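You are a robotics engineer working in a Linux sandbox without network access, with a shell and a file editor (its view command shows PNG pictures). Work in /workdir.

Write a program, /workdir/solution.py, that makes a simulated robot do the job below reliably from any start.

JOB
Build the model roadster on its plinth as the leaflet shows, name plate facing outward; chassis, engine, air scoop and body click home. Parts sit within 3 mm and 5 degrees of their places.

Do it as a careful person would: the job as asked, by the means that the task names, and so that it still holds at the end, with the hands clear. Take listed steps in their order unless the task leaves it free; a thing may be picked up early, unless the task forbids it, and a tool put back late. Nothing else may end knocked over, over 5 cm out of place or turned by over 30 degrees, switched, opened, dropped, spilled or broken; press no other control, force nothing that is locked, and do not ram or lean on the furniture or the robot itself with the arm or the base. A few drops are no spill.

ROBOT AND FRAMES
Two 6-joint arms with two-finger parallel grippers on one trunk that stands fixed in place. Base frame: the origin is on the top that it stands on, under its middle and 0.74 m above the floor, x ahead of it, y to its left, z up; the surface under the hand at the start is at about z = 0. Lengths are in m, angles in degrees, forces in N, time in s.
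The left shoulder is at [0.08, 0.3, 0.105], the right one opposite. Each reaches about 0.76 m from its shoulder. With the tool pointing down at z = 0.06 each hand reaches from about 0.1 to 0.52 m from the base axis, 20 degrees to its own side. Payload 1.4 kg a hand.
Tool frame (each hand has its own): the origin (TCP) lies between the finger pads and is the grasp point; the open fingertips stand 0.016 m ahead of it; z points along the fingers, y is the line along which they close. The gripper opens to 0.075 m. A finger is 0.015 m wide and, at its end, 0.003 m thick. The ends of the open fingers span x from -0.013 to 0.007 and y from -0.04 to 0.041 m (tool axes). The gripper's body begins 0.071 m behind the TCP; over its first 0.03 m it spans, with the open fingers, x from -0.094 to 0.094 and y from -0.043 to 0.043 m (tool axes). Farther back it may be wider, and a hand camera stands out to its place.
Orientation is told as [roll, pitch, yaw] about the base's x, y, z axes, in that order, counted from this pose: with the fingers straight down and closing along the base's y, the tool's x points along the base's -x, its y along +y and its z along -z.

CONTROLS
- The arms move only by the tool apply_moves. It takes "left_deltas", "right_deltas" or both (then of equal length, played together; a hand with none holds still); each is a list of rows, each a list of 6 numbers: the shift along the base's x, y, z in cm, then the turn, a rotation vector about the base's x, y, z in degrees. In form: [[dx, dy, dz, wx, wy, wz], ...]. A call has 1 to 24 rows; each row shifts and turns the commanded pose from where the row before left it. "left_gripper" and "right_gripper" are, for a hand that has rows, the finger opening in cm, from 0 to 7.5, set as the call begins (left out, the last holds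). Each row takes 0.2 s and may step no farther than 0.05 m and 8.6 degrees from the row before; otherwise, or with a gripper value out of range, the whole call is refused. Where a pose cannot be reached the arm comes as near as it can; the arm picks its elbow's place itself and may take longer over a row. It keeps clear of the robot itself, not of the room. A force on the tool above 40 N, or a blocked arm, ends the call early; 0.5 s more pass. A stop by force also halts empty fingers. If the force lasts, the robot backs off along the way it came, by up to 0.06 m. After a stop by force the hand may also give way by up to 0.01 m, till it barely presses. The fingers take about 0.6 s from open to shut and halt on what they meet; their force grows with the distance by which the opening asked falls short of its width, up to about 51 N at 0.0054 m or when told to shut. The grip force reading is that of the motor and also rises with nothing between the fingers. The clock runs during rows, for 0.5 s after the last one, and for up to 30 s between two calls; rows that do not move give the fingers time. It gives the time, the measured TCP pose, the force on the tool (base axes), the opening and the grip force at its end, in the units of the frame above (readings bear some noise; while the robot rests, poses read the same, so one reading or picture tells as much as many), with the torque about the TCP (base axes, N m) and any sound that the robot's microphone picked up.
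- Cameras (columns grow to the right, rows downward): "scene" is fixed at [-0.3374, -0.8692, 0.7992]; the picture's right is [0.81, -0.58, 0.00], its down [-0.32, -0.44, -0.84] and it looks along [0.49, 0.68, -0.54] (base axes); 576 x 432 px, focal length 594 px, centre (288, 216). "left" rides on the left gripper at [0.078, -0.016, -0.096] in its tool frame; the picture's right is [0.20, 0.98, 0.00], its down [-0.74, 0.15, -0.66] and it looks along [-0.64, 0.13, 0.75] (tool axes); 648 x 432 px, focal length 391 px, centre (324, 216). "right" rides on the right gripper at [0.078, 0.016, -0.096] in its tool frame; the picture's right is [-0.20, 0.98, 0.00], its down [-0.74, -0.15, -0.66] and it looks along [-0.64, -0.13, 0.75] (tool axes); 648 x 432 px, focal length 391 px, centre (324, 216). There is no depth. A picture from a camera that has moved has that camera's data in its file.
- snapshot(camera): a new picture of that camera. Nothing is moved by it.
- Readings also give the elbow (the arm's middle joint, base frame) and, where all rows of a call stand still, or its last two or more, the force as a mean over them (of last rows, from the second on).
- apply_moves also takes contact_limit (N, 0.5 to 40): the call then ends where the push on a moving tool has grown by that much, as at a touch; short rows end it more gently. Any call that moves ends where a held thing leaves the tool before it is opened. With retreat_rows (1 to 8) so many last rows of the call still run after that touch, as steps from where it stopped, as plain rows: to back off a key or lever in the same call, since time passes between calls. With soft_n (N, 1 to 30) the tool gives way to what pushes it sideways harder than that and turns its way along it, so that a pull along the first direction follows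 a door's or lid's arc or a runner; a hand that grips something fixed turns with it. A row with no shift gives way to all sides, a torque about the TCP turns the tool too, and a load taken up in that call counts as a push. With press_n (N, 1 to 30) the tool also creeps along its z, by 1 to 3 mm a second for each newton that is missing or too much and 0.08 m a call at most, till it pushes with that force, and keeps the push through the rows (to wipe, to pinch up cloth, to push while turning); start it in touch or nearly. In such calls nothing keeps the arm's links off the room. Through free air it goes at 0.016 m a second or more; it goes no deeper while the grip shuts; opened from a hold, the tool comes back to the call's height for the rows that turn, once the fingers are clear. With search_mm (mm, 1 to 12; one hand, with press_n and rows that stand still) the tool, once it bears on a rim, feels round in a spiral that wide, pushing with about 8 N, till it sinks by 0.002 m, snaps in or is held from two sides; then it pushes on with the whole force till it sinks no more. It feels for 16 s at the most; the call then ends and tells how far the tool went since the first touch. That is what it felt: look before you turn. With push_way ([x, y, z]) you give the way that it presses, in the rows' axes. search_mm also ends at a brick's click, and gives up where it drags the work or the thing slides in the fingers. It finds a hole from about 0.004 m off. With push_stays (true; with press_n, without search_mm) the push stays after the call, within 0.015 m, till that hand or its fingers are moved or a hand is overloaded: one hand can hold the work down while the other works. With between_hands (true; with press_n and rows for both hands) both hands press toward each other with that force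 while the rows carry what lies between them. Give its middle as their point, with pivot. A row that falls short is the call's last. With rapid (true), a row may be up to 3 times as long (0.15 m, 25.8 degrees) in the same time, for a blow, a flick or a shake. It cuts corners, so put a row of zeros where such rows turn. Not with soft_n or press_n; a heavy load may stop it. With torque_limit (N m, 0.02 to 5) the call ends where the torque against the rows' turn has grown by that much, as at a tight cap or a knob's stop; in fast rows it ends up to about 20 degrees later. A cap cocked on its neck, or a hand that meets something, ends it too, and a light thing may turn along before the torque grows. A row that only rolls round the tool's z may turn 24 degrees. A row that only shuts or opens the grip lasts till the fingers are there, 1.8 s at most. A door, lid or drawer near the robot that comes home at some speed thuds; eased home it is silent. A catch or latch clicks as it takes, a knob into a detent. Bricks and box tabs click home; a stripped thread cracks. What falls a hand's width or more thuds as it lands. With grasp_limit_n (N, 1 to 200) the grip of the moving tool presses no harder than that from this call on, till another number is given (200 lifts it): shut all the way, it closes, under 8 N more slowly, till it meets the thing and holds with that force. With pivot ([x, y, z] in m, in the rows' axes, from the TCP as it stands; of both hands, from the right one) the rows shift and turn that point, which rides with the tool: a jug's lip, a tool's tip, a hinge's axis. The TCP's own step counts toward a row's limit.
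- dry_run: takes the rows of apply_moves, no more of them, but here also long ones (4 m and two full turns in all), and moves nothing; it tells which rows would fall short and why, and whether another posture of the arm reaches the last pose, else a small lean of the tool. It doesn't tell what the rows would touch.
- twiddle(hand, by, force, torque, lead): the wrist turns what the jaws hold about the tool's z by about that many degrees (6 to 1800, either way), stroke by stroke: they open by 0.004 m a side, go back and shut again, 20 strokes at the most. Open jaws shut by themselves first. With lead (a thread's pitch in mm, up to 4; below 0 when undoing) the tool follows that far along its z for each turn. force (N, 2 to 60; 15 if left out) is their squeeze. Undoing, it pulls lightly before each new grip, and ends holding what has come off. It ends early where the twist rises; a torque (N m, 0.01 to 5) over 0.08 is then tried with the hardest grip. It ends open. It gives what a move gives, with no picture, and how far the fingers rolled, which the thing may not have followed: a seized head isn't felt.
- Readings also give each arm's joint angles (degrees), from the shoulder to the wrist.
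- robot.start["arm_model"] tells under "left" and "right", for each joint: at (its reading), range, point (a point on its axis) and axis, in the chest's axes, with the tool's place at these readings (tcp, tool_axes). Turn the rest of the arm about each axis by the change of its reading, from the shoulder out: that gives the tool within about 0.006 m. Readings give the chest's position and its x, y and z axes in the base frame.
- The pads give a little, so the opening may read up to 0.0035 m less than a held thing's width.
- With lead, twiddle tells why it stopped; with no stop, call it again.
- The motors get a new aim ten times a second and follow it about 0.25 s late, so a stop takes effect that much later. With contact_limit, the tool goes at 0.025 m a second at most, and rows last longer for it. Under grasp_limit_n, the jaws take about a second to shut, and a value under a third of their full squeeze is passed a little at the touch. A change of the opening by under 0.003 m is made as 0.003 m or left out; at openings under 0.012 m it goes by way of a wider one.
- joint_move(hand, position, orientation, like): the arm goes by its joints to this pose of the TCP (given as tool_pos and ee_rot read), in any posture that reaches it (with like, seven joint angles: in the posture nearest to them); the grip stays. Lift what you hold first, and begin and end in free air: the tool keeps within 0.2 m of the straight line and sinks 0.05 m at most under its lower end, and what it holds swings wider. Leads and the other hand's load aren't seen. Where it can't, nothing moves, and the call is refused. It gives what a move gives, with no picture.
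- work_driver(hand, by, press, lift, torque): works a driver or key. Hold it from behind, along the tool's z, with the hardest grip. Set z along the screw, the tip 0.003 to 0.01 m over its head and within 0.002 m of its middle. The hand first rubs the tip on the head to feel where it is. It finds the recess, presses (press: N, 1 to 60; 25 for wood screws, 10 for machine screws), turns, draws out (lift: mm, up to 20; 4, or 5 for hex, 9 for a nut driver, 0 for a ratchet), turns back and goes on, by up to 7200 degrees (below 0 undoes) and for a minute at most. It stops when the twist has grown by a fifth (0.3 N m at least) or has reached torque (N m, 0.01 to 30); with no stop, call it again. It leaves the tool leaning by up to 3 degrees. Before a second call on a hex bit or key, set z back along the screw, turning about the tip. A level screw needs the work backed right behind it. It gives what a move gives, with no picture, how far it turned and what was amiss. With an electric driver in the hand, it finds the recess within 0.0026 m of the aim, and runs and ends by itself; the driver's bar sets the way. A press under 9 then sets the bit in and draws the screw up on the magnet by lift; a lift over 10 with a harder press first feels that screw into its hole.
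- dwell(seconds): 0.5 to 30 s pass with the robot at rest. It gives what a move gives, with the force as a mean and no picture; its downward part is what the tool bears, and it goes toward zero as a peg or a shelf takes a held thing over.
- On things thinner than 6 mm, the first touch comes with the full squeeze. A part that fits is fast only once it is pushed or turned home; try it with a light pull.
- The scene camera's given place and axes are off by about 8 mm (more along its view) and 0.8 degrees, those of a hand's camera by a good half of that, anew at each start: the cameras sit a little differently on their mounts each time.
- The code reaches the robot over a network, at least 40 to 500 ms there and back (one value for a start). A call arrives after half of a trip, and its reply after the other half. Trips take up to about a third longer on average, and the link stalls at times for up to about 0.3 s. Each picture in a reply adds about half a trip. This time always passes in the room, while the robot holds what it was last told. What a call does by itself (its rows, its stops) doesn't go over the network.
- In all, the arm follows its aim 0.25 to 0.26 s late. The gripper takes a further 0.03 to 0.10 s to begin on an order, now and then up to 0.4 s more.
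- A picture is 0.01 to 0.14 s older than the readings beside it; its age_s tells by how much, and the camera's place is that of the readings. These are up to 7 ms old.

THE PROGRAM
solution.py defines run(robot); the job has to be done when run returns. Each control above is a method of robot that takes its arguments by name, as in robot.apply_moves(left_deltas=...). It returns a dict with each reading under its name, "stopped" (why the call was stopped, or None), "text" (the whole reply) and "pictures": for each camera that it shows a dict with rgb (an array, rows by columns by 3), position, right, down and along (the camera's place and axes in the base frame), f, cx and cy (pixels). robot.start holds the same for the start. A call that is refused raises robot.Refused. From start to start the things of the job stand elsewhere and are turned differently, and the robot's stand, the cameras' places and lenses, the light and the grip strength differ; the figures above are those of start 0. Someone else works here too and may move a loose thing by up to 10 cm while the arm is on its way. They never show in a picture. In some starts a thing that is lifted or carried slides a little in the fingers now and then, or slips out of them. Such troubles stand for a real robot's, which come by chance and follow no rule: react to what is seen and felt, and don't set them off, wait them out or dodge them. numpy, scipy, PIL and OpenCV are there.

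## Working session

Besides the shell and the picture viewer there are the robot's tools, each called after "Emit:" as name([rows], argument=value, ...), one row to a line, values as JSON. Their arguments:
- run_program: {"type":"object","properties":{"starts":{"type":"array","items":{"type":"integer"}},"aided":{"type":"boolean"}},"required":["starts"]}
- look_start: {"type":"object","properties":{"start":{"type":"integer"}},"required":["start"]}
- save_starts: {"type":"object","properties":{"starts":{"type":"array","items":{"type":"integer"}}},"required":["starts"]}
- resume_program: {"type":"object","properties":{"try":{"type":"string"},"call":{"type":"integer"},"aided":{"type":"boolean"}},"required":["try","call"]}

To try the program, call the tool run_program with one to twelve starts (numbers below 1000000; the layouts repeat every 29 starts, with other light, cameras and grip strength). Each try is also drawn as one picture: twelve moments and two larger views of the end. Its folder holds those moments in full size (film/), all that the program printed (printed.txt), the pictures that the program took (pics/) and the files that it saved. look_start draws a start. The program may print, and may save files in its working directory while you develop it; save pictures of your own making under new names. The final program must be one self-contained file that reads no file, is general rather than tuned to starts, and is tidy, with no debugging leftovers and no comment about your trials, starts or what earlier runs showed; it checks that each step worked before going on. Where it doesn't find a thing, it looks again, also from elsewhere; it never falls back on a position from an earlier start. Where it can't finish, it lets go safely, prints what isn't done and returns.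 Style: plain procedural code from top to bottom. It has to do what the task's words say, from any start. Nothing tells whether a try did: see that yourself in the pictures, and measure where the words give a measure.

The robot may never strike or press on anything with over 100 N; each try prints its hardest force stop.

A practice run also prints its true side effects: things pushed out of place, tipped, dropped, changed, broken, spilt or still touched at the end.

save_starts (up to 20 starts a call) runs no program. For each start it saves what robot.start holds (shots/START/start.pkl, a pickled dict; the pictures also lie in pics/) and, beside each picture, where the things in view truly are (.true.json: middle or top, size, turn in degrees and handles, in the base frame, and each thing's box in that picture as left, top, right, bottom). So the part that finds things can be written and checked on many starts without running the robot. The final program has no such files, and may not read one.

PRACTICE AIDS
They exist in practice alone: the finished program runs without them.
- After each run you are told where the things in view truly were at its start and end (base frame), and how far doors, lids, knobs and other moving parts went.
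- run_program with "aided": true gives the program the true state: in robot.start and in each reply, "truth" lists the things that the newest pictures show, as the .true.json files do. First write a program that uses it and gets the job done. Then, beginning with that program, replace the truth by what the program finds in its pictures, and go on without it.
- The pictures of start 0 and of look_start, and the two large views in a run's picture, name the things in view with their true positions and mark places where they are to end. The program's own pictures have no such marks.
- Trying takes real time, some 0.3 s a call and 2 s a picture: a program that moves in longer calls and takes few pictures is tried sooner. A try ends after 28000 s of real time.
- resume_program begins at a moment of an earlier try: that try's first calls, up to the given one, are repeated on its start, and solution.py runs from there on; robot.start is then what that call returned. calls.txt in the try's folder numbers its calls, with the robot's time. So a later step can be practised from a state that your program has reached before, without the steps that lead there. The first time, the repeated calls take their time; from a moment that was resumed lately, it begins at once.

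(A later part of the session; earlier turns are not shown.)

```bash
cd /workdir; cat src/10_geom.py src/20_parts.py src/30_fit.py
```

```text
import cv2
import numpy as np
from scipy.linalg import block_diag
from scipy.sparse.csgraph import dijkstra
from scipy.spatial import ConvexHull
from scipy.spatial.distance import cdist
from scipy.spatial.transform import Rotation

MM = 0.001
DEG = np.pi / 180
UP = np.array([0.0, 0.0, 1.0])

# Paints against the table's grey, in logarithms: a run of (red/green, green/blue), its spread, a range of lightness.
PAINTS = {"table": ([(0, 0)], 0.015, (-0.9, 0.4)),
          "wood": ([(0.2, 0.28), (0.26, 0.44)], 0.025, (-0.6, 0.35)),
          "slate": ([(-0.01, -0.07), (-0.012, -0.095)], 0.015, (-1.4, -0.05)),
          "paper": ([(0.048, 0.032)], 0.015, (0, 0.6)),
          "red": ([(0.35, 0.02), (0.75, 0.13), (0.95, 0.27)], 0.05, (-1.8, -0.35)),
          "orange": ([(0.4, 0.15), (0.68, 0.45), (0.85, 0.95)], 0.06, (-1.2, 0.1)),
          "brown": ([(0.33, 0.2), (0.47, 0.42), (0.56, 0.7)], 0.045, (-1.7, -0.35)),
          "gold": ([(0.3, 0.7), (0.42, 1.1), (0.45, 1.5)], 0.06, (-0.8, 0.5)),
          "teal": ([(-0.15, 0), (-0.6, -0.03), (-1.5, -0.08)], 0.06, (-1.4, 0)),
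          "black": ([(0.02, 0), (0.15, 0.12)], 0.05, (-2.7, -1.15)),
          "cream": ([(0.06, 0.09), (0.08, 0.14), (0.16, 0.24)], 0.025, (-0.7, 0.8)),
          "chrome": ([(0.02, 0.015), (0.12, 0.13)], 0.03, (-0.9, 0.9)),
          "grille": ([(0.02, 0), (0.2, 0.3)], 0.07, (-2.2, -0.2)),
          "dark": ([(0, 0), (0.6, 0.3)], 0.3, (-2.8, -1.4)),
          "any": ([(0, 0)], 9, (-3, 1))}


# ---------------------------------------------------------------- poses

def unit(v):
    v = np.asarray(v, float)
    return v / np.maximum(np.linalg.norm(v, axis=-1, keepdims=True), 1e-12)


def turn(vector):
    """Rotation matrix of a rotation vector."""
    return cv2.Rodrigues(np.asarray(vector, float))[0]


def turn_of(R):
    """Rotation vector of a rotation matrix."""
    return cv2.Rodrigues(np.ascontiguousarray(R))[0].ravel()


def spin(axis, angles):
    """Rotation matrices about a coordinate axis."""
    i, j = (axis + 1) % 3, (axis + 2) % 3
    R = np.zeros(np.shape(angles) + (3, 3))
    R[..., axis, axis] = 1
    R[..., i, i] = R[..., j, j] = np.cos(angles)
    R[..., j, i] = np.sin(angles)
    R[..., i, j] = -R[..., j, i]
    return R


def pose(R=np.eye(3), p=(0, 0, 0)):
    T = np.zeros(np.broadcast_shapes(np.shape(R)[:-2], np.shape(p)[:-1]) + (4, 4))
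    T[..., :3, :3], T[..., :3, 3], T[..., 3, 3] = R, p, 1
    return T


def inv(T):
    return np.linalg.inv(T)


def carry(T, points):
    return np.asarray(points) @ T[:3, :3].T + T[:3, 3]


def carry_each(poses, points):
    """Points carried by each of many poses."""
    moved = np.asarray(points) @ poses[..., :3, :3].swapaxes(-1, -2)
    return moved + (poses[..., :3, 3] if np.ndim(points) == 1 else poses[..., None, :3, 3])


def shifted(T, by):
    return pose(T[..., :3, :3], T[..., :3, 3] + by)


def nudged(T, step):
    """T shifted by step[:3] and turned about its own origin by step[3:], both in the outer frame's axes."""
    return pose(turn(step[3:]) @ T[:3, :3], T[:3, 3] + step[:3])


def between(A, B):
    """The step that nudges A into B."""
    return np.r_[B[:3, 3] - A[:3, 3], turn_of(B[:3, :3] @ A[:3, :3].T)]


def apart(A, B):
    """Distance and angle between two poses."""
    step = between(A, B)
    return np.linalg.norm(step[:3]), np.linalg.norm(step[3:])


def heading(T):
    return np.arctan2(T[1, 0], T[0, 0])


# ---------------------------------------------------------------- shapes (sizes in mm)

def block(x, y, z, chamfer=0.0):
    """Corners of a box, its top edges chamfered."""
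    c = chamfer
    corners = [(a, b, h) for a in x for b in y for h in (z[0], z[1] - c)]
    if c:
        corners += [(a, b, z[1]) for a in (x[0] + c, x[1] - c) for b in (y[0] + c, y[1] - c)]
    return np.array(corners, float)


def rounded(corners, radius):
    """A convex shape grown by a radius all round."""
    ways = unit([(a, b, c) for a in (-1, 0, 1) for b in (-1, 0, 1) for c in (-1, 0, 1) if a or b or c])
    return (np.asarray(corners, float)[:, None] + radius * ways).reshape(-1, 3)


def cushion(x, y, z, radius):
    """A box with all its edges rounded."""
    return rounded(block(*[(a + radius, b - radius) for a, b in (x, y, z)]), radius)


def lathe(profile, axis, at=(0, 0, 0), sides=16):
    """A turned shape; the profile lists (place along the axis, radius)."""
    a = (np.arange(sides) + 0.5) * 2 * np.pi / sides
    grow = 2 / (1 + np.cos(np.pi / sides))
    rings = [np.c_[np.full(sides, h), grow * r * np.cos(a), grow * r * np.sin(a)] for h, r in profile]
    return np.roll(np.vstack(rings), axis, axis=1) + at


def both(half):
    return (-half, half)


def around(middle, half):
    return (middle - half, middle + half)


def facets(points):
    """Planes of a convex hull, and its edges as (corner, corner, plane, plane)."""
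    hull = ConvexHull(points)
    scaled = hull.equations * [1, 1, 1, 50]
    same = (np.abs(scaled[:, None] - scaled).max(2) < 1e-4).argmax(1)
    kept, index = np.unique(same, return_inverse=True)
    edges = [(*np.delete(hull.simplices[i], k), index[i], index[j])
             for i, others in enumerate(hull.neighbors) for k, j in enumerate(others) if index[i] < index[j]]
    return hull.equations[kept], np.array(edges), hull


def depth_in(model, points):
    """How far each point lies outside each piece (negative inside)."""
    return np.maximum.reduceat(points @ model["planes"][:, :3].T + model["planes"][:, 3], model["first"], axis=1)


def build(pieces, spacing=1.0):
    """Model of convex pieces, each (corners, paint, kind); kind is sharp, smooth, hole or mark.

    It holds the pieces' planes, points along their edges and painted spots on their faces.
    """
    rng = np.random.default_rng(0)
    planes, first, lines, spots = [], [], [], []
    for k, (corners, paint, kind) in enumerate(pieces):
        corners = corners * MM
        eq, edges, hull = facets(corners)
        first.append(sum(map(len, planes)))
        planes.append(eq)
        for a, b, f, g in edges:
            way = corners[b] - corners[a]
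            share = np.linalg.norm(way) / (spacing * MM)
            count = max(1, round(share))
            crease = kind != "smooth" and eq[f, :3] @ eq[g, :3] < 0.8
            for t in (np.arange(count) + 0.5) / count:
                lines.append([*(corners[a] + t * way), *unit(way), *eq[f, :3], *eq[g, :3], crease, share / count, k])
        corner = corners[hull.simplices]
        area = np.linalg.norm(np.cross(corner[:, 1] - corner[:, 0], corner[:, 2] - corner[:, 0]), axis=1) / 2
        count = int(area.sum() / (1.6 * spacing * MM) ** 2) + 1
        face = np.searchsorted(np.cumsum(area) / area.sum(), (np.arange(count) + 0.5) / count)
        where = np.einsum("ij,ijk->ik", rng.dirichlet([1, 1, 1], count), corner[face])
        spots.append(np.c_[where, hull.equations[face, :3] * (-1 if kind == "hole" else 1), np.full(count, k)])
    lines, spots = np.array(lines), np.vstack(spots)
    hole = np.array([kind == "hole" for _, _, kind in pieces])
    model = {"planes": np.vstack(planes).astype(np.float32), "first": np.array(first), "hole": hole,
             "paints": np.array([list(PAINTS).index(paint) for _, paint, _ in pieces]),
             "solids": [corners * MM for corners, _, kind in pieces if kind != "hole"]}

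    def exposed(points, piece, slack):
        depth = depth_in(model, points)
        depth[np.arange(len(points)), piece] = 1
        solid, void = depth[:, ~hole].min(1), depth[:, hole].min(1, initial=1)
        return np.where(hole[piece], solid < 0.3 * MM, solid > slack) & (void > slack)

    piece = lines[:, 14].astype(int)
    seamless = np.array([kind == "smooth" for _, _, kind in pieces])[piece]
    lines = lines[exposed(lines[:, :3], piece, np.where(seamless, 0.05 * MM, -0.05 * MM))]
    spots = rng.permutation(spots[exposed(spots[:, :3], spots[:, 6].astype(int), 0.02 * MM)])
    corners = np.vstack(model["solids"])
    middle = (corners.min(0) + corners.max(0)) / 2
    model.update(edge=lines[:, :3], way=lines[:, 3:6], left=lines[:, 6:9], right=lines[:, 9:12],
                 crease=lines[:, 12] > 0, length=lines[:, 13] * spacing * MM, piece=lines[:, 14].astype(int),
                 spot=spots[:, :3], normal=spots[:, 3:6], paint=model["paints"][spots[:, 6].astype(int)],
                 corners=corners[ConvexHull(corners).vertices], middle=middle, half=np.ptp(corners, axis=0) / 2,
                 radius=np.linalg.norm(corners - middle, axis=1).max())
    return model


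def hidden_by(model, T, points, eye):
    """Which points the model at pose T hides from the eye."""
    back = inv(T)
    points, eye = carry(back, points), carry(back, eye)
    way = unit(eye - points)
    near = np.linalg.norm(np.cross(model["middle"] - points, way), axis=1) < model["radius"]
    hidden = np.zeros(len(points), bool)
    if not near.any():
        return hidden
    planes, first, hole = model["planes"], model["first"], model["hole"]
    grown = np.repeat(np.where(hole, 0.15 * MM, -0.12 * MM), np.diff(np.r_[first, len(planes)]))
    height = points[near].astype(np.float32) @ planes[:, :3].T + (planes[:, 3] - grown).astype(np.float32)
    slope = way[near].astype(np.float32) @ planes[:, :3].T
    slope[np.abs(slope) < 1e-7] = 1e-7
    t = -height / slope
    enter = np.maximum(np.maximum.reduceat(np.where(slope < 0, t, -1), first, axis=1), 0)
    leave = np.minimum.reduceat(np.where(slope > 0, t, 9), first, axis=1)
    blocked = (leave > enter)[:, ~hole]
    for k in np.flatnonzero(hole):
        blocked &= ~((enter[:, [k]] <= enter[:, ~hole]) & (leave[:, [k]] >= leave[:, ~hole]))
    hidden[near] = blocked.any(1)
    return hidden


# ---------------------------------------------------------------- the kit (x forward, z up, origin under the socket)

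LEAN = 27 * DEG


def plinth_shape():
    pieces = [(block(both(114.3), (-74.3, 59.3), (0, 14)), "slate", "sharp"),
              (block(both(30), both(18.7), (14, 38), 2), "slate", "sharp"),
              (block(both(31.9), around(-66, 5.85), (14, 22)), "slate", "sharp"),
              (block(both(27.3), around(-66, 2.2), (14, 22)), "any", "hole")]
    return pieces + [(block(around(x, 1.65), around(y, 8.2), (14, 16.3)), "slate", "sharp")
                     for x in (-70.9, -45.3, 54.3, 77.9) for y in both(38.5)]


def axle_shape(radius, width):
    pieces = [(lathe([(-32, 3), (32, 3)], 1, sides=12), "chrome", "smooth")]
    for s in (-1, 1):
        tyre = [(32, radius - 1.5), (33.5, radius), (30.5 + width, radius), (32 + width, radius - 1.5)]
        hub = [(31.9, 0.625 * radius), (32.1 + width, 0.625 * radius)]
        pieces += [(lathe([(s * y, r) for y, r in tyre], 1, sides=24), "black", "smooth"),
                   (lathe([(s * y, r) for y, r in hub], 1, sides=20), "any", "sharp")]
    return pieces


def chassis_shape():
    boxes = [block(both(87.8), both(24.9), (9.6, 13.9)), block((-49.7, -6.3), both(23.75), (13.9, 19), 1.5),
             block(around(46, 9), both(5), (13.9, 21), 1.2), block(around(77.1, 2.05), both(8.9), (13.9, 21.8), 1.2)]
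    for s in (-1, 1):
        boxes += [block(x, around(22 * s, 2.9), (0, 9.6)) for x in ((-87.8, -66.6), (-57.4, 57.4), (66.6, 87.8))]
        boxes += [block(around(-30, 5), around(11.5 * s, 3.5), (19, 25), 1.2)]
    return [(box, "red", "sharp") for box in boxes]


def engine_shape():
    pieces = [(block(both(15.85), both(12), (0, 16.8)), "orange", "sharp"),
              (block(both(6), both(3), (16.8, 22), 0.9), "orange", "sharp"),
              (lathe([(15.85, 5.1), (19.1, 5.1)], 0, (0, 0, 8.65), 12), "any", "sharp")]
    for s in (-1, 1):
        cover = block(both(13.7), both(2.7), both(1.75)) @ spin(0, -34 * s * DEG).T + (0, 13.6 * s, 14.25)
        pieces += [(cover, "chrome", "sharp"), (lathe([(-15.5, 1.4), (8.5, 1.4)], 0, (0, 16.4 * s, 3.7), 8), "any", "smooth")]
    return pieces


def radiator_shape():
    lamps = [lathe([(-0.7, 2.2), (4, 4.6), (5.6, 4.6)], 0, (0, y, 13.9), 12) for y in both(19.4)]
    return [(cushion(both(5.35), both(15), (0, 30), 2.7), "teal", "smooth"),
            (block((4.85, 6), both(11.25), (2.7, 27.3)), "grille", "sharp")] + [(lamp, "any", "smooth") for lamp in lamps]


def scoop_shape():
    dots = [lathe([(10.4, 2.45), (11.25, 2.45)], 0, (0, y, 10.5), 12) for y in both(3.1)]
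    return [(cushion(both(10.9), both(6.9), (0, 15), 1.8), "chrome", "smooth")] + [(dot, "red", "sharp") for dot in dots]


def seat_shape():
    return [(cushion((-10.3, 10.2), both(10), (0, 9.9), 2.4), "brown", "smooth"),
            (cushion((-16.7, -9.7), both(9.8), (0, 32), 2.4), "brown", "smooth")]


def body_shape():
    sections = ((-61.2, 23.2, 13.3), (-58.2, 26, 19.4), (-51.4, 28.8, 26), (24.3, 28.8, 26), (36.5, 27.2, 26), (50.3, 21, 26))
    shoulder = [(5 * np.cos(a) - 5, 5 * np.sin(a) - 5) for a in np.radians([0, 30, 60, 90])]
    shell = [(x, s * (y + dy), h) for x, y, z in sections for s in (-1, 1)
             for dy, h in [(0, 0)] + [(dy, z + dz) for dy, dz in shoulder]]
    return [(np.array(shell, float), "teal", "smooth"), (block(both(22.1), both(24.1), (0, 26)), "any", "hole"),
            (block(around(29.6, 2.2), both(15.3), (17, 26)), "any", "hole"),
            (lathe([(26, 2.9), (33.2, 2.9), (34.2, 1.9)], 2, (-39.3, 0, 0), 12), "any", "sharp")]


def spare_shape():
    return [(lathe([(0, 13.5), (1.2, 15), (6.8, 15), (8, 13.5)], 2, sides=24), "black", "smooth"),
            (lathe([(-0.1, 9.4), (8.1, 9.4)], 2, sides=20), "cream", "sharp"),
            (lathe([(-0.15, 3.1), (8.15, 3.1)], 2, sides=12), "any", "hole")]


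def windscreen_shape():
    return [(block(both(1.9), both(24), (10, 28)), "chrome", "sharp"), (block(both(1.9), both(22.4), (11.6, 26.4)), "any", "hole"),
            (block(both(1.9), both(15), (0, 10)), "any", "sharp")]


def plate_shape():
    return [(block(both(27), both(2), (0.6, 26)), "gold", "sharp")]


def chassis_board_shape():
    rails = [block(around(x, half), around(5 + s * gap, 1.5), (6, 8.5))
             for x, half, gap in ((-64, 41, 12), (60, 47, 13)) for s in (-1, 1)]
    return [(box, "wood", "sharp") for box in [block(both(120), both(110), (0, 6))] + rails]


def coach_board_shape():
    rails = [block(around(x, half), around(78.3 + s * 4.6, 1.9), (6, 13)) for x, half in ((-55.3, 17), (50, 20)) for s in (-1, 1)]
    return [(box, "wood", "sharp") for box in [block(both(110), both(110), (0, 6))] + rails]


def leaflet_shape():
    sheet = block((0, 1), both(210), (0, 297)) @ spin(1, LEAN).T
    return [(np.vstack([sheet, block((192, 193), both(210), (0, 1))]), "paper", "sharp")]


# Sections of a finger from its tip back: z, x of the near and the far edge, and the thickness at each.
FINGER = ((16, 5.3, -3.8, 2.8, 2.9), (14, 6.3, -6, 3.4, 2.1), (6, 7, -14.6, 4.5, 2.7), (-6, 6.8, -25, 6.7, 4.7),
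          (-14, 7.2, -32, 8.5, 6.8), (-24, 7.1, -42, 13, 10.2), (-34, 7.1, -53.7, 17.1, 13.7),
          (-44, 7.3, -72.7, 21.2, 16.6), (-52, 6.5, -93, 25.1, 18.9), (-70, 6.5, -93, 25.1, 18.9))


def finger_shape(s):
    rings = [np.array([(near, 0.035 * (16 - z), z), (far, 0.035 * (16 - z), z), (near, a, z), (far, b, z)]) * (1, s, 1)
             for z, near, far, a, b in FINGER]
    return [(np.vstack(pair), "black", "smooth") for pair in zip(rings, rings[1:])]


def resting_ways(model):
    """Turns that lay the model on each of the faces it can rest on, the upright one first."""
    planes = facets(model["corners"])[0]
    reach = model["corners"] - model["weight"]
    ways = [np.eye(3)]
    for normal in planes[:, :3]:
        R = Rotation.align_vectors([-UP], [normal])[0].as_matrix()
        tipped = spin(2, np.arange(12) * 30 * DEG) @ (np.sin(11 * DEG), 0, -np.cos(11 * DEG)) @ R
        steady = (reach @ tipped.T).max(0).min() > (reach @ normal).max()
        if steady and all((model["alike"][:, :3, :3] @ normal @ -way[2]).max() < 0.95 for way in ways):
            ways.append(R)
    return np.array(ways)


def kit_item(shape, spacing=1.0, half_turns=(), round_axis=None):
    """Model of a thing. It looks the same after half a turn about the given axes, and after any about its round axis."""
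    model = build(shape, spacing)
    turns = np.array([np.eye(3)] + [spin(axis, np.pi) for axis in half_turns])
    if round_axis is not None:
        turns = (turns[:, None] @ spin(round_axis, np.arange(24) * 15 * DEG)).reshape(-1, 3, 3)
    model["alike"] = pose(turns, model["middle"] - turns @ model["middle"])
    model["round"], model["weight"] = round_axis, model["spot"].mean(0)
    model["feet"] = np.vstack([model["corners"][:: 1 + len(model["corners"]) // 100], model["spot"][:120]])
    model["rests"] = resting_ways(model)
    return model


KIT = {"plinth": kit_item(plinth_shape(), 2), "leaflet": kit_item(leaflet_shape(), 5),
       "chassis board": kit_item(chassis_board_shape(), 3), "coach board": kit_item(coach_board_shape(), 3),
       "chassis": kit_item(chassis_shape(), 1.3), "body": kit_item(body_shape(), 1.2),
       "rear axle": kit_item(axle_shape(19, 14), 1, [2], 1), "front axle": kit_item(axle_shape(16, 8), 1, [2], 1),
       "engine": kit_item(engine_shape(), 0.8), "radiator": kit_item(radiator_shape(), 0.8),
       "name plate": kit_item(plate_shape()), "spare wheel": kit_item(spare_shape(), 0.8, [0], 2),
       "seat": kit_item(seat_shape(), 0.8), "windscreen": kit_item(windscreen_shape(), 1, [2]),
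       "air scoop": kit_item(scoop_shape(), 0.6)}
FLOORS = ("chassis board", "coach board", "plinth")
RACKS = {"windscreen": pose(spin(2, -90 * DEG), np.array([-55.5, 78.3, 6]) * MM),
         "name plate": pose(p=np.array([49.7, 78.3, 6]) * MM), "spare wheel": pose(p=np.array([65, 5, 10.5]) * MM)}

# Where the fingers take each part: the point between them, the axis along which they close, the width there,
# how far their tips reach beyond that point, and a cost.
GRIPS = {"rear axle": [((0, 0, 0), 0, 6, 6, 0)], "front axle": [((0, 0, 0), 0, 6, 6, 0)],
         "chassis": [((0, 0, 8), 1, 49.8, 5, 0), ((0, 0, 10), 1, 49.8, 3.5, 1), ((22, 0, 8), 1, 49.8, 5, 1.5), ((-22, 0, 9), 1, 49.8, 5, 1.5)],
         "engine": [((0, 0, 11), 1, 35.6, 7, 0), ((1.6, 0, 10), 0, 35, 5, 0.5)],
         "radiator": [((0.3, 0, 21), 0, 11.4, 6, 0), ((0, 0, 24.5), 1, 30, 3.5, 0.7), ((0, 0, 15), 2, 30, 3, 2)],
         "air scoop": [((0, 0, 8.5), 1, 13.8, 4.5, 0), ((0.2, 0, 8.5), 0, 22.2, 4, 0.5), ((0, 0, 7.5), 2, 15, 4, 1)],
         "seat": [((-13.2, 0, 22), 0, 7, 6, 0), ((-13.2, 0, 24), 1, 19.6, 5, 1), ((-13.2, 0, 27), 1, 19.6, 2, 1.5),
                  ((0, 0, 6), 1, 20, 3.5, 0.7), ((3, 0, 5), 2, 9.9, 4, 1)],
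         "body": [((-4, 0, 14), 1, 57.6, 6, 0), ((8, 0, 15), 1, 57.6, 5, 0.7)],
         "spare wheel": [((0, 0, 5.5), 1, 30, 3, 0), ((0, 0, 6), 1, 30, 1.5, 1.5)],
         "windscreen": [((0, 0, 21), 0, 3.8, 6, 0), ((0, 0, 21), 1, 48, 4, 1.5), ((0, 0, 26), 1, 48, 0, 3)],
         "name plate": [((0, 0, 18), 1, 4, 6, 0), ((0, 0, 18), 0, 54, 4, 1.5), ((0, 0, 23), 0, 54, 0, 3)]}

# The leaflet's steps: the part, what it goes on, its place on the plinth, the depth of its socket, and whether it clicks.
STEPS = (("rear axle", "plinth", (-58, 0, 33), 3, False), ("front axle", "plinth", (66, 0, 30), 3, False),
         ("chassis", "plinth", (4, 0, 28.4), 10, True), ("engine", "chassis", (50, 0, 42.3), 7, True),
         ("radiator", "chassis", (81.1, 0, 42.3), 8, False), ("air scoop", "engine", (50, 0, 59.1), 5, True),
         ("seat", "chassis", (-26, 11.5, 47.4), 6, False), ("seat", "chassis", (-26, -11.5, 47.4), 6, False),
         ("body", "chassis", (-24, 0, 42.3), 5, True), ("spare wheel", "body", (-63.3, 0, 68.3), 8, False),
         ("windscreen", "body", (5.6, 0, 58.3), 10, False), ("name plate", "plinth", (0, -66, 13.4), 9, False))


# ---------------------------------------------------------------- fitting shapes to pictures

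def lens(picture, points):
    """Columns, rows and depths of points."""
    points = np.asarray(points)
    R, eye = picture["pose"][:3, :3], picture["pose"][:3, 3]
    x, y, z = R.T.astype(points.dtype) @ points.reshape(-1, 3).T - (eye @ R).astype(points.dtype)[:, None]
    scale = float(picture["f"]) / np.maximum(z, 0.001)
    u, v = x * scale + float(picture["centre"][0]), y * scale + float(picture["centre"][1])
    return [a.reshape(points.shape[:-1]) for a in (u, v, z)]


def project(picture, points):
    """Pixels and depths of points."""
    u, v, depth = lens(picture, points)
    return np.stack([u, v], -1), depth


def sight(picture, pixels):
    """Directions of the rays through pixels."""
    flat = (np.asarray(pixels, float) - picture["centre"]) / picture["f"]
    return unit(np.concatenate([flat, np.ones_like(flat[..., :1])], -1) @ picture["pose"][:3, :3].T)


def on_level(picture, pixels, z):
    """Where the rays through pixels meet the level z."""
    eye, ray = picture["pose"][:3, 3], sight(picture, pixels)
    return eye + ray * ((z - eye[2]) / np.minimum(ray[..., 2], -1e-3))[..., None]


def pixel_of(picture, points):
    """Flat indices of the pixels of points, held within the picture."""
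    u, v, _ = lens(picture, points)
    rows, columns = picture["free"].shape
    return (v + 0.5).clip(0, rows - 1).astype(np.int32) * columns + (u + 0.5).clip(0, columns - 1).astype(np.int32)


def in_view(picture, points):
    """Which points fall inside the picture and beside the gripper."""
    return picture["free"].take(pixel_of(picture, points))


def unhidden(picture, points, things):
    seen = in_view(picture, points)
    for model, T in things:
        index = np.flatnonzero(seen)
        seen[index] = ~hidden_by(model, T, points[index], picture["pose"][:3, 3])
    return seen


def outline(picture, model, T, things, most=900):
    """Indices of the model's edge points that show in the picture."""
    to_eye = unit(carry(inv(T), picture["pose"][:3, 3]) - model["edge"])
    left, right = (to_eye * model["left"]).sum(1), (to_eye * model["right"]).sum(1)
    hollow = model["hole"][model["piece"]]
    shows = (left * right < 0) | model["crease"] & (hollow | (np.minimum(left, right) > 0.05))
    index = np.flatnonzero(shows & (np.abs((to_eye * model["way"]).sum(1)) < 0.97))
    index = index[in_view(picture, carry(T, model["edge"][index]))]
    index = index[np.linspace(0, len(index) - 1, min(most, len(index))).astype(int)]
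    return index[unhidden(picture, carry(T, model["edge"][index]), things)]


def edge_profile(picture, points, ways, reach):
    """Edge strength across each edge point, with the offsets in pixels and the directions across."""
    pixels, _ = project(picture, points)
    along = unit(project(picture, points + ways * MM)[0] - pixels)
    across = np.c_[-along[:, 1], along[:, 0]]
    offsets = np.arange(-reach - 1, reach + 1.1, 0.5, dtype=np.float32)
    grid = [np.float32(pixels[:, [k]]) + offsets * np.float32(across[:, [k]]) for k in (0, 1)]
    tone = sum(cv2.remap(picture["tone"], grid[0] + np.float32(s * along[:, [0]]), grid[1] + np.float32(s * along[:, [1]]),
                         cv2.INTER_LINEAR, borderMode=cv2.BORDER_REPLICATE).astype(np.float32) for s in (-0.8, 0.8))
    change = (tone[:, 2:] - tone[:, :-2]) / 512
    return np.sqrt(np.square(change) @ np.ones(3, np.float32)), offsets[1:-1], across, pixels


def match_edges(picture, points, ways, spread):
    """For each edge point the offset to the picture's edge nearby, and the weight of that match."""
    strength, offsets, across, pixels = edge_profile(picture, points, ways, int(2.5 * spread + 2))
    before, middle, after = strength[:, :-2], strength[:, 1:-1], strength[:, 2:]
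    peak = (middle >= before) & (middle > after)
    place = offsets[1:-1] + 0.25 * (before - after) / np.minimum(before + after - 2 * middle, -1e-6)
    clear = np.maximum(middle - picture["grain"], 0)
    likely = peak * clear / (clear + 4) * np.exp(-0.5 * (np.where(peak, place, 0) / spread) ** 2)
    likely = likely ** 2
    total = likely.sum(1)
    offset = (likely * np.where(peak, place, 0)).sum(1) / np.maximum(total, 1e-9)
    return offset, np.sqrt(likely.max(1)), across, pixels


def pixel_gain(picture, points, across):
    """Pixels moved across an edge for each metre that its point moves."""
    R = picture["pose"][:3, :3]
    local = (points - picture["pose"][:3, 3]) @ R
    gain = np.c_[across, -(across * local[:, :2]).sum(1) / local[:, 2]] * picture["f"] / local[:, [2]]
    return gain @ R.T


def belief(shift, angle):
    """Weights that hold a pose to within so many mm and degrees along and about the axes."""
    return np.diag(1 / np.r_[np.broadcast_to(shift, 3) * MM, np.broadcast_to(angle, 3) * DEG] ** 2)


def fit(group, T, pictures, others=(), weights=belief(20, 20), expected=None, spreads=(6, 3, 1.5, 1), most=900):
    """Lay a rigid group of (model, pose within the group) on the edges in the pictures.

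    Returns the pose, the share of its edges that were found, and how firmly they hold it.
    """
    expected = T if expected is None else expected
    found, firmness = 0.0, np.zeros((6, 6))
    for spread in spreads:
        things = [(model, T @ L) for model, L in group] + list(others)
        views = []
        for picture in pictures:
            picked = [(model, L, outline(picture, model, T @ L, things, most)) for model, L in group]
            points = np.vstack([carry(L, model["edge"][i]) for model, L, i in picked])
            ways = np.vstack([model["way"][i] @ L[:3, :3].T for model, L, i in picked])
            if len(points) > 5:
                views.append((picture, points, ways))
        if not views:
            return T, 0.0, firmness
        for _ in range(4):
            firmness, pull, matched = np.zeros((6, 6)), np.zeros(6), []
            for picture, local, ways in views:
                points = carry(T, local)
                offset, weight, across, _ = match_edges(picture, points, ways @ T[:3, :3].T, spread)
                gain = pixel_gain(picture, points, across)
                J = np.c_[gain, np.cross(points - T[:3, 3], gain)]
                matched.append(weight)
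                weight = weight / (4 + spread ** 2)
                firmness += J.T @ (J * weight[:, None])
                pull += J.T @ (weight * offset)
            step = np.linalg.solve(firmness + weights, 1.3 * pull + weights @ between(T, expected))
            T = nudged(T, step)
            found = np.concatenate(matched).mean()
            if np.abs(step[:3]).max() < 0.02 * MM * spread and np.abs(step[3:]).max() < 0.05 * DEG * spread:
                break
    return T, found, firmness
```

```bash
cd /workdir; cat src/40_arm.py src/45_move.py src/50_see.py src/55_colour.py
```

```text
# ---------------------------------------------------------------- the arms' geometry

SIDES = {"left": 1, "right": -1}
DOWNWARD = np.diag([-1.0, 1.0, -1.0])
LINKS = ((2, (0.02, 0, 0)), (1, (0, 0, 0.264)), (1, (0.245, 0, 0.06)), (1, (0, 0, -0.074)), (0, (0, 0, 0)),
         (2, (-0.044, 0, -0.1663)))
MASSES = np.array([0, 1.4, 1.0, 0.45, 0.4, 0.8])
LOWEST = np.radians([-148, -88, -66, -178, -88, -118])
HIGHEST = np.radians([148, 118, 85, -2, 88, 118])
STIFFNESS = np.array([80, 80, 80, 10, 10, 10.0])


def shoulder(side):
    return np.array([0.06, 0.3 * side, 0.105])


def links(side, angles):
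    """Poses of the six links and of the tool."""
    T = np.zeros(angles.shape[:-1] + (7, 4, 4))
    T[..., 3, 3] = 1
    R, p = np.eye(3), shoulder(side)
    for k, (axis, length) in enumerate(LINKS):
        R = R @ spin(axis, angles[..., k])
        T[..., k, :3, :3], T[..., k, :3, 3] = R, p
        p = p + R @ length
    T[..., 6, :3, :3], T[..., 6, :3, 3] = R @ DOWNWARD, p
    return T


def joint_axes(frames):
    return np.stack([frames[..., k, :3, axis] for k, (axis, _) in enumerate(LINKS)], -2)


def gravity_torques(frames):
    origins = frames[..., :3, 3]
    middles = (origins[..., :-1, :] + origins[..., 1:, :]) / 2
    mass = np.cumsum(MASSES[::-1])[::-1]
    moment = np.flip(np.cumsum(np.flip(middles * MASSES[:, None], -2), -2), -2) - origins[..., :-1, :] * mass[:, None]
    return (np.cross(moment, -9.81 * UP) * joint_axes(frames)).sum(-1)


def solve(side, T):
    """Joint angles for tool poses; nan where the arm is too short."""
    R = T[..., :3, :3]
    wrist = T[..., :3, 3] - R @ DOWNWARD @ LINKS[5][1] - shoulder(side)
    swing = np.arctan2(wrist[..., 1], wrist[..., 0])
    M = spin(2, -swing) @ R @ DOWNWARD
    pitch = np.arctan2(M[..., 0, 2], M[..., 2, 2])
    out = np.hypot(wrist[..., 0], wrist[..., 1]) - 0.02 + 0.074 * np.sin(pitch)
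    high = wrist[..., 2] + 0.074 * np.cos(pitch)
    upper, fore = 0.264, np.hypot(0.245, 0.06)
    cosine = (out ** 2 + high ** 2 - upper ** 2 - fore ** 2) / (2 * upper * fore)
    bend = np.arccos(np.where(np.abs(cosine) < 1, cosine, np.nan))
    lean = np.arctan2(out, high) - np.arctan2(fore * np.sin(bend), upper + fore * np.cos(bend))
    elbow = bend - np.arctan2(0.245, 0.06)
    return np.stack([swing, lean, elbow, pitch - lean - elbow, np.arcsin(np.clip(-M[..., 1, 2], -1, 1)),
                     np.arctan2(M[..., 1, 0], M[..., 1, 1])], -1)


def leeway(angles):
    """Degrees left to the nearest joint limit."""
    return np.nan_to_num(np.minimum(angles - LOWEST, HIGHEST - angles).min(-1) / DEG, nan=-99)


def offsets(arm, angles):
    """By how much the joints truly stand off their readings."""
    return arm["errors"][6:12] + arm["errors"][12:18] * gravity_torques(links(arm["side"], angles))


def mountings(arm):
    """The corrections at the foot of the arm and at its tool."""
    foot = pose(p=shoulder(arm["side"]))
    return nudged(foot, arm["errors"][:6]) @ inv(foot), nudged(np.eye(4), arm["errors"][18:])


def true_links(arm, angles):
    foot, tip = mountings(arm)
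    frames = foot @ links(arm["side"], angles + offsets(arm, angles))
    frames[..., 6, :, :] = frames[..., 6, :, :] @ tip
    return frames


def tool_at(arm, angles):
    """Where the tool truly is at these joint readings."""
    return true_links(arm, angles)[..., 6, :, :]


def angles_for(arm, T):
    """The joint readings that truly bring the tool to these poses."""
    foot, tip = mountings(arm)
    angles = solve(arm["side"], inv(foot) @ T @ inv(tip))
    return angles - offsets(arm, angles - arm["errors"][6:12])


def arm_balls(arm, angles):
    """Middles and radii of balls that fill the arm from the gripper's body back."""
    balls = [(6, (x, y, -0.08), 0.012) for x in (-0.084, -0.04, 0.0) for y in both(0.034)]
    balls += [(6, (0.081, -0.016 * arm["side"], -0.102), 0.02), (6, (0.04, -0.01 * arm["side"], -0.112), 0.018),
              (6, (-0.044, 0, -0.105), 0.034), (6, (-0.044, 0, -0.14), 0.034), (4, (0, 0, 0), 0.04),
              (3, (0.05, 0, -0.074), 0.04), (3, (0.04, 0, -0.02), 0.035), (3, (0, 0, 0), 0.045)]
    balls += [(2, (x, 0, 0.06), 0.04) for x in (0.06, 0.12, 0.18)] + [(1, (0, 0, z), 0.045) for z in (0.264, 0.2, 0.13, 0.065, 0)]
    link, place, radius = map(np.array, zip(*balls))
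    frames = true_links(arm, angles)[..., link, :, :]
    return np.einsum("...kij,kj->...ki", frames[..., :3, :3], place) + frames[..., :3, 3], radius


def finger_skin():
    """Points all over one finger, closest together at its tip."""
    z, near, far, a, b = np.array(FINGER[::-1], float).T
    points = []
    for level in (16, 13, 10, 6.5, 3, -1, -5, -10, -15, -21, -28, -36, -44, -52, -61, -70):
        x0, x1, t0, t1 = (np.interp(level, z, v) for v in (near, far, a, b))
        for t in np.linspace(0, 1, int((x0 - x1) / (4 + (16 - level) / 8)) + 2):
            points += [(x0 + t * (x1 - x0), y, level) for y in (0.035 * (16 - level), t0 + t * (t1 - t0))]
    return np.array(points) * MM


SKIN = finger_skin()


def finger_points(opening):
    """Points all over the two fingers, in the tool frame."""
    points = SKIN + (0, opening / 2, 0)
    return np.vstack([points, points * (1, -1, 1)])


def jacobian(arm, angles, point):
    """How each joint moves and turns what the tool holds at this point."""
    frames = true_links(arm, angles)
    axes = joint_axes(frames)
    return np.c_[np.cross(axes, point - frames[:6, :3, 3]), axes].T


# ---------------------------------------------------------------- moving

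LAG = 0.17 * DEG
USUAL_ERRORS = np.r_[0, 0, 0, np.radians([0, -0.9, 0]), np.zeros(6), np.radians([0, 0.03, 0.03, 0.27, 0.27, 0]), -0.9 * MM, 0, -1.5 * MM, 0, 0, 0]


def read_pose(reply, hand):
    R = Rotation.from_euler("xyz", reply[hand + "_ee_rot"], degrees=True).as_matrix()
    return pose(R @ DOWNWARD, reply[hand + "_tool_pos"])


def camera_pose(shot):
    return pose(Rotation.from_matrix(np.c_[shot["right"], shot["down"], shot["along"]]).as_matrix(), shot["position"])


def new_arm(robot, hand):
    tool = read_pose(robot.start, hand)
    angles = solve(SIDES[hand], tool)
    mount = inv(tool) @ camera_pose(robot.start["pictures"][hand])
    return {"robot": robot, "hand": hand, "side": SIDES[hand], "angles": angles, "aim": angles, "bias": np.zeros(6),
            "errors": USUAL_ERRORS, "read_mount": mount, "mount": mount, "opening": robot.start[hand + "_opening"],
            "load": None, "barred": [], "said": ""}


def mirrored(arm, degrees):
    """Joint angles given for the left arm, for either arm."""
    return np.radians(degrees) * np.array([arm["side"], 1, 1, 1, arm["side"], arm["side"]])


def tool_now(arm):
    return tool_at(arm, arm["angles"])


def rows_along(arm, path):
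    """Rows that take the commanded pose through these joint angles."""
    stops, pace = [arm["aim"]], 0.7 if arm["load"] else 1
    for goal in path:
        fine = links(arm["side"], np.linspace(stops[-1], goal, 9))[:, 6]
        count = 8 * max(max(d / 0.04, a / (7.5 * DEG)) for d, a in map(apart, fine, fine[1:])) / pace
        stops += list(np.linspace(stops[-1], goal, int(count) + 2)[1:])
    poses = links(arm["side"], np.array(stops))[:, 6]
    return [(between(A, B) / np.repeat([0.01, DEG], 3)).tolist() for A, B in zip(poses, poses[1:])]


def drive(arm, path, opening=None, **options):
    """Command the arm through joint angles. Tells whether it ran to their end."""
    hand, rows = arm["hand"], rows_along(arm, path)
    if opening is not None:
        options[hand + "_gripper"] = float(np.clip(opening * 100, 0, 7.5))
    for first in range(0, len(rows), 24):
        reply = arm["robot"].apply_moves(**{hand + "_deltas": rows[first:first + 24]}, **options)
        arm.update(said=reply["text"], opening=reply[hand + "_opening"], force=np.array(reply[hand + "_wrist_force"]),
                   angles=solve(arm["side"], read_pose(reply, hand)))
        if reply["stopped"] or "short" in reply["text"]:
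            arm["aim"] = arm["angles"]
            arm["bias"] = np.zeros(6)
            return False
    arm["aim"] = path[-1]
    return True


def set_fingers(arm, opening):
    return drive(arm, [arm["aim"]] * 5, opening)


def glide(arm, goal, step=0.004):
    """Move the tool straight to a pose, allowing for the lag of the joints."""
    begin = tool_now(arm)
    move = between(begin, goal)
    count = int(max(np.linalg.norm(move[:3]), 0.15 * np.linalg.norm(move[3:])) / step) + 1
    path = angles_for(arm, np.array([nudged(begin, move * k / count) for k in range(1, count + 1)]))
    if leeway(path).min() < 0:
        return False
    way = np.tanh((path[-1] - arm["angles"]) / (0.12 * DEG))
    lag = (arm["aim"] - arm["angles"] - arm["bias"]).clip(-0.6 * DEG, 0.6 * DEG)
    lag = np.where(lag * np.sign(way) > LAG, lag, way * LAG + (1 - np.abs(way)) * lag)
    return drive(arm, list(path + lag + arm["bias"]))


def settle(arm, goal, within=0.5 * MM, tries=5):
    """Bring the tool to a pose in free air, as nearly as friction lets it."""
    for _ in range(tries):
        miss = between(tool_now(arm), goal)
        if np.linalg.norm(miss[:3] * (1, 1, 0.6)) < within and np.linalg.norm(miss[3:]) < 1 * DEG:
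            break
        if not glide(arm, goal):
            return False
    return True


def push(arm, stance, force, point, rows=3):
    """Wind the joints up from a tool pose, so that the tool presses at a point with this force."""
    angles = angles_for(arm, stance)
    aim = angles + arm["bias"] + jacobian(arm, angles, point)[:3].T @ force / STIFFNESS
    if not np.isfinite(aim).all():
        return False
    return drive(arm, list(np.linspace(arm["aim"], aim.clip(LOWEST + DEG, HIGHEST - DEG), rows + 1)[1:]))


# ---------------------------------------------------------------- pictures and the arms' own errors

TONES = (np.sqrt(np.arange(256) / 255) * 255 * 256).astype(np.uint16)
EXPECTED_ERRORS = np.r_[[8 * MM] * 3, [0.7 * DEG] * 3, np.radians([1, 1, 1, 2.5, 2.5, 2.5]),
                        np.radians([0.01, 0.1, 0.1, 0.5, 0.5, 0.01]), [1.5 * MM] * 3, [0.4 * DEG] * 3]
WOBBLE = np.diag(np.repeat([0.5 * MM, 0.15 * DEG], 3) ** 2)


def new_picture(arm, shot, opening):
    angles = solve(arm["side"], camera_pose(shot) @ inv(arm["read_mount"]))
    picture = {"arm": arm, "angles": angles, "opening": opening, "rgb": shot["rgb"], "f": shot["f"], "grain": 1.0,
               "centre": np.array([shot["cx"], shot["cy"]]) - 0.5, "pose": tool_at(arm, angles) @ arm["mount"],
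               "tone": cv2.GaussianBlur(TONES[shot["rgb"]], (0, 0), 0.6)}
    picture["free"] = beside_gripper(picture)
    return picture


def snap(arm):
    return new_picture(arm, arm["robot"].snapshot(camera=arm["hand"])["pictures"][arm["hand"]], arm["opening"])


def beside_gripper(picture):
    """Mask of the pixels that the camera's own gripper leaves free."""
    own = dict(picture, pose=picture["arm"]["mount"])
    mask = np.zeros(picture["rgb"].shape[:2], np.uint8)
    pieces = [corners * MM + (0, s * picture["opening"] / 2, 0) for s in (-1, 1) for corners, _, _ in finger_shape(s)]
    for corners in pieces + [block((-93, 12), both(46), (-85, -69)) * MM]:
        cv2.fillConvexPoly(mask, cv2.convexHull(np.rint(project(own, corners)[0]).astype(np.int32)), 1)
    mask[[0, -1]] = mask[:, [0, -1]] = 1
    return cv2.dilate(mask, np.ones((7, 7), np.uint8)) == 0


def find_mount(arm, pictures):
    """Find how the camera sits on its gripper from the outline of the fingers."""
    free = np.zeros(pictures[0]["free"].shape, bool)
    free[3:300, 3:-3] = True
    tone = np.mean([picture["tone"] for picture in pictures], 0, dtype=np.float32)
    still = dict(pictures[0], pose=arm["read_mount"], free=free, tone=tone)
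    fingers = [(build(finger_shape(s), 1.5), pose(p=(0, s * still["opening"] / 2, 0))) for s in (-1, 1)]
    begins = [pose(p=arm["read_mount"][:3, :3] @ (x, y, z) * MM) for x in (-5, 0, 5) for y in (-5, 0, 5) for z in (-9, 0, 9)]
    fits = [fit(fingers, T, [still], (), belief(12, 0.5), np.eye(4), (8, 4, 2), 120) for T in begins]
    T = fit(fingers, max(fits, key=lambda f: f[1])[0], [still], (), belief(12, 0.5), np.eye(4), (1.5, 1, 1))[0]
    arm["mount"] = inv(T) @ arm["read_mount"]
    for picture in pictures:
        picture["free"] = beside_gripper(picture)
        picture["pose"] = tool_at(arm, picture["angles"]) @ arm["mount"]


def error_effects(arm, angles, point):
    """How each of the arm's errors moves and turns a thing at this point that the camera sees."""
    frames = true_links(arm, angles)

    def turning(axes, origins):
        return np.c_[np.cross(axes, point - origins), axes]

    def sliding(axes):
        return np.c_[axes, 0 * axes]

    joints, tool_axes = turning(joint_axes(frames), frames[:6, :3, 3]), frames[6, :3, :3].T
    sag = joints * gravity_torques(links(arm["side"], angles))[:, None]
    return np.vstack([sliding(np.eye(3)), turning(np.eye(3), shoulder(arm["side"])), joints, sag,
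                      sliding(tool_axes), turning(tool_axes, frames[6, :3, 3])]).T


def sighting(picture, mark, T, firmness):
    """Record that a picture shows a landmark at pose T."""
    return {"arm": picture["arm"], "angles": picture["angles"], "mark": mark, "local": inv(picture["pose"]) @ T,
            "weights": firmness @ np.linalg.inv(np.eye(6) + WOBBLE @ firmness)}


def calibrate(arms, sightings, rounds=4):
    """Adjust the arms' errors and the poses of the landmarks, which lie flat on the table, until all sightings agree."""
    marks = list({id(s["mark"]): s["mark"] for s in sightings}.values())
    first = {id(arm): 24 * k for k, arm in enumerate(arms)} | {id(mark): 48 + 6 * k for k, mark in enumerate(marks)}
    flat = belief((500, 500, 0.1), (0.03, 0.03, 90))
    for k in range(rounds):
        H = block_diag(*[np.diag(EXPECTED_ERRORS ** -2)] * 2, *[flat] * len(marks))
        pull = H @ np.concatenate([USUAL_ERRORS - arm["errors"] for arm in arms] + [between(m["pose"], levelled(m["pose"])) for m in marks])
        for s in sightings:
            arm, mark = s["arm"], s["mark"]
            miss = between(tool_at(arm, s["angles"]) @ arm["mount"] @ s["local"], mark["pose"])
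            s["misfit"] = miss @ s["weights"] @ miss
            weights = s["weights"] / (1 + s["misfit"] / (15 * 8 ** max(rounds - 3 - k, 0)))
            J = np.c_[error_effects(arm, s["angles"], mark["pose"][:3, 3]), -np.eye(6)]
            index = np.r_[first[id(arm)] + np.arange(24), first[id(mark)] + np.arange(6)]
            H[np.ix_(index, index)] += J.T @ weights @ J
            pull[index] += J.T @ weights @ miss
        step = np.linalg.solve(H, pull)
        for arm in arms:
            arm["errors"] = arm["errors"] + step[first[id(arm)]:][:24]
        for mark in marks:
            mark["pose"] = nudged(mark["pose"], step[first[id(mark)]:][:6])


def levelled(T, z=0.0):
    return pose(spin(2, heading(T)), (T[0, 3], T[1, 3], z))


# ---------------------------------------------------------------- colours

HUES = (np.arange(-1.6, 1.3, 0.0125), np.arange(-0.35, 1.6, 0.0125), np.arange(-2.8, 1, 0.15))
LOGS = np.log(np.arange(256) + 6.0).astype(np.float32)
ANY = list(PAINTS).index("any")


def paint_tables():
    """For each paint the log likelihood of each colour, in twentieths."""
    a, b, light = np.meshgrid(*[h.astype(np.float32) for h in HUES], indexing="ij", sparse=True)
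    tables = []
    for run, spread, (low, high) in PAINTS.values():
        run = np.array(run, np.float32)
        line = np.vstack([run] + [np.linspace(p, q, 30) for p, q in zip(run, run[1:])])
        off = ((a - line[:, 0]) ** 2 + (b - line[:, 1]) ** 2).min(2, keepdims=True)
        variance = spread ** 2 + (0.008 * np.exp(-light)) ** 2
        area = 2 * np.pi * variance + np.linalg.norm(np.diff(run, axis=0), axis=1).sum() * np.sqrt(2 * np.pi * variance)
        shade = np.exp(-0.5 * ((light - light.clip(low, high)) / 0.2) ** 2) / (high - low + 0.5)
        tables.append((20 * np.log((1 + off / variance / 8) ** -5 / area * shade + 0.05)).clip(-127, 127).astype(np.int8).ravel())
    return np.array(tables)


LIKELY = paint_tables()


def hues(rgb):
    logs = LOGS[rgb]
    return np.stack([logs[..., 0] - logs[..., 1], logs[..., 1] - logs[..., 2], logs[..., 1]], -1)


def find_grey(arm, pictures):
    """Find how this camera shows the table: the commonest colour on it."""
    points = np.mgrid[0.08:0.6:0.008, -0.55:0.55:0.008, :1].reshape(3, -1).T
    seen = np.vstack([hues(cv2.blur(p["rgb"], (5, 5)).reshape(-1, 3)[pixel_of(p, points[in_view(p, points)])]) for p in pictures])
    counts, a, b = np.histogram2d(seen[:, 0], seen[:, 1], 80, [(-0.2, 0.2)] * 2)
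    i, j = np.unravel_index(cv2.GaussianBlur(counts, (0, 0), 2).argmax(), counts.shape)
    arm["grey"] = np.median(seen[np.hypot(seen[:, 0] - a[i], seen[:, 1] - b[j]) < 0.03], 0)


def colour_codes(picture):
    """For each pixel its place in the paint tables."""
    if "codes" not in picture:
        relative = hues(cv2.GaussianBlur(picture["rgb"], (0, 0), 0.9)) - picture["arm"]["grey"]
        index = [np.rint((relative[..., k] - h[0]) / (h[1] - h[0])).astype(np.int32) for k, h in enumerate(HUES)]
        picture["codes"] = np.ravel_multi_index(index, [len(h) for h in HUES], mode="clip").astype(np.int32)
    return picture["codes"]


def fill(image, picture, corners, value):
    """Paint the outline of a convex shape."""
    pixels, depth = project(picture, corners)
    if depth.min() <= 0.02:
        ends = corners[depth > 0.02, None], corners[None, depth <= 0.02]
        far, near = (carry(inv(picture["pose"]), end)[..., 2:] for end in ends)
        cuts = ends[0] + (ends[1] - ends[0]) * (far - 0.02) / (far - near)
        pixels = project(picture, np.vstack([ends[0][:, 0], cuts.reshape(-1, 3)]))[0]
    if len(pixels):
        cv2.fillConvexPoly(image, cv2.convexHull(np.rint(pixels).astype(np.int32)), value)


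def backdrop(picture, things):
    """The picture with what it would show of the table and these things alone; ANY marks what tells nothing."""
    labels = np.full(picture["free"].shape, ANY, np.uint8)
    fill(labels, picture, block((20, 680), both(600), (0, 0)) * MM, 0)
    floors = [thing for thing in things if thing["kind"] in FLOORS]
    for thing in floors:
        for corners in thing["model"]["solids"]:
            fill(labels, picture, carry(thing["pose"], corners), int(thing["model"]["paints"][0]))
    rims = cv2.morphologyEx(labels, cv2.MORPH_GRADIENT, np.ones((5, 5), np.uint8)) > 0
    covered = np.zeros_like(labels)
    for thing in things:
        for corners in thing["model"]["solids"] * (thing["kind"] not in FLOORS):
            fill(covered, picture, carry(thing["pose"], corners), 1)
    telling = picture["free"] & (labels != ANY) & (cv2.dilate(covered, np.ones((5, 5), np.uint8)) == 0)
    codes = colour_codes(picture)
    usual = LIKELY.take(codes + labels * np.int32(LIKELY.shape[1]))
    usual[rims] = LIKELY[:3, codes[rims]].max(0)
    return dict(picture, usual=usual, telling=telling)


def evidence(view, points, paints):
    """From -1 to 1, how much better the paints explain the colours at these points than the backdrop does."""
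    at = pixel_of(view, points)
    gain = LIKELY.take(view["codes"].take(at) + np.int32(paints * LIKELY.shape[1])).astype(np.int16) - view["usual"].take(at)
    telling = view["telling"].take(at)
    return gain.clip(-50, 50) / np.float32(50) * (telling & (paints != ANY)), telling


def colour_scores(model, poses, views, count=120):
    """For many poses the evidence of the model's paints, and how many whole views of it that rests on."""
    index = np.flatnonzero(model["paint"] != ANY)[:count]
    R, p = poses[:, :3, :3].astype(np.float32), poses[:, None, :3, 3].astype(np.float32)
    points = model["spot"][index].astype(np.float32) @ R.transpose(0, 2, 1) + p
    normals = model["normal"][index].astype(np.float32) @ R.transpose(0, 2, 1)
    total, shown = np.zeros(len(poses)), np.zeros(len(poses))
    for view in views:
        to_eye = unit(view["pose"][:3, 3] - carry_each(poses, model["middle"])).astype(np.float32)
        facing = np.maximum(normals @ to_eye[:, :, None], 0)[..., 0] * (4 / len(index))
        gain, telling = evidence(view, points, model["paint"][index])
        total += (gain * facing).sum(1)
        shown += (telling * facing).sum(1)
    return total, shown
```

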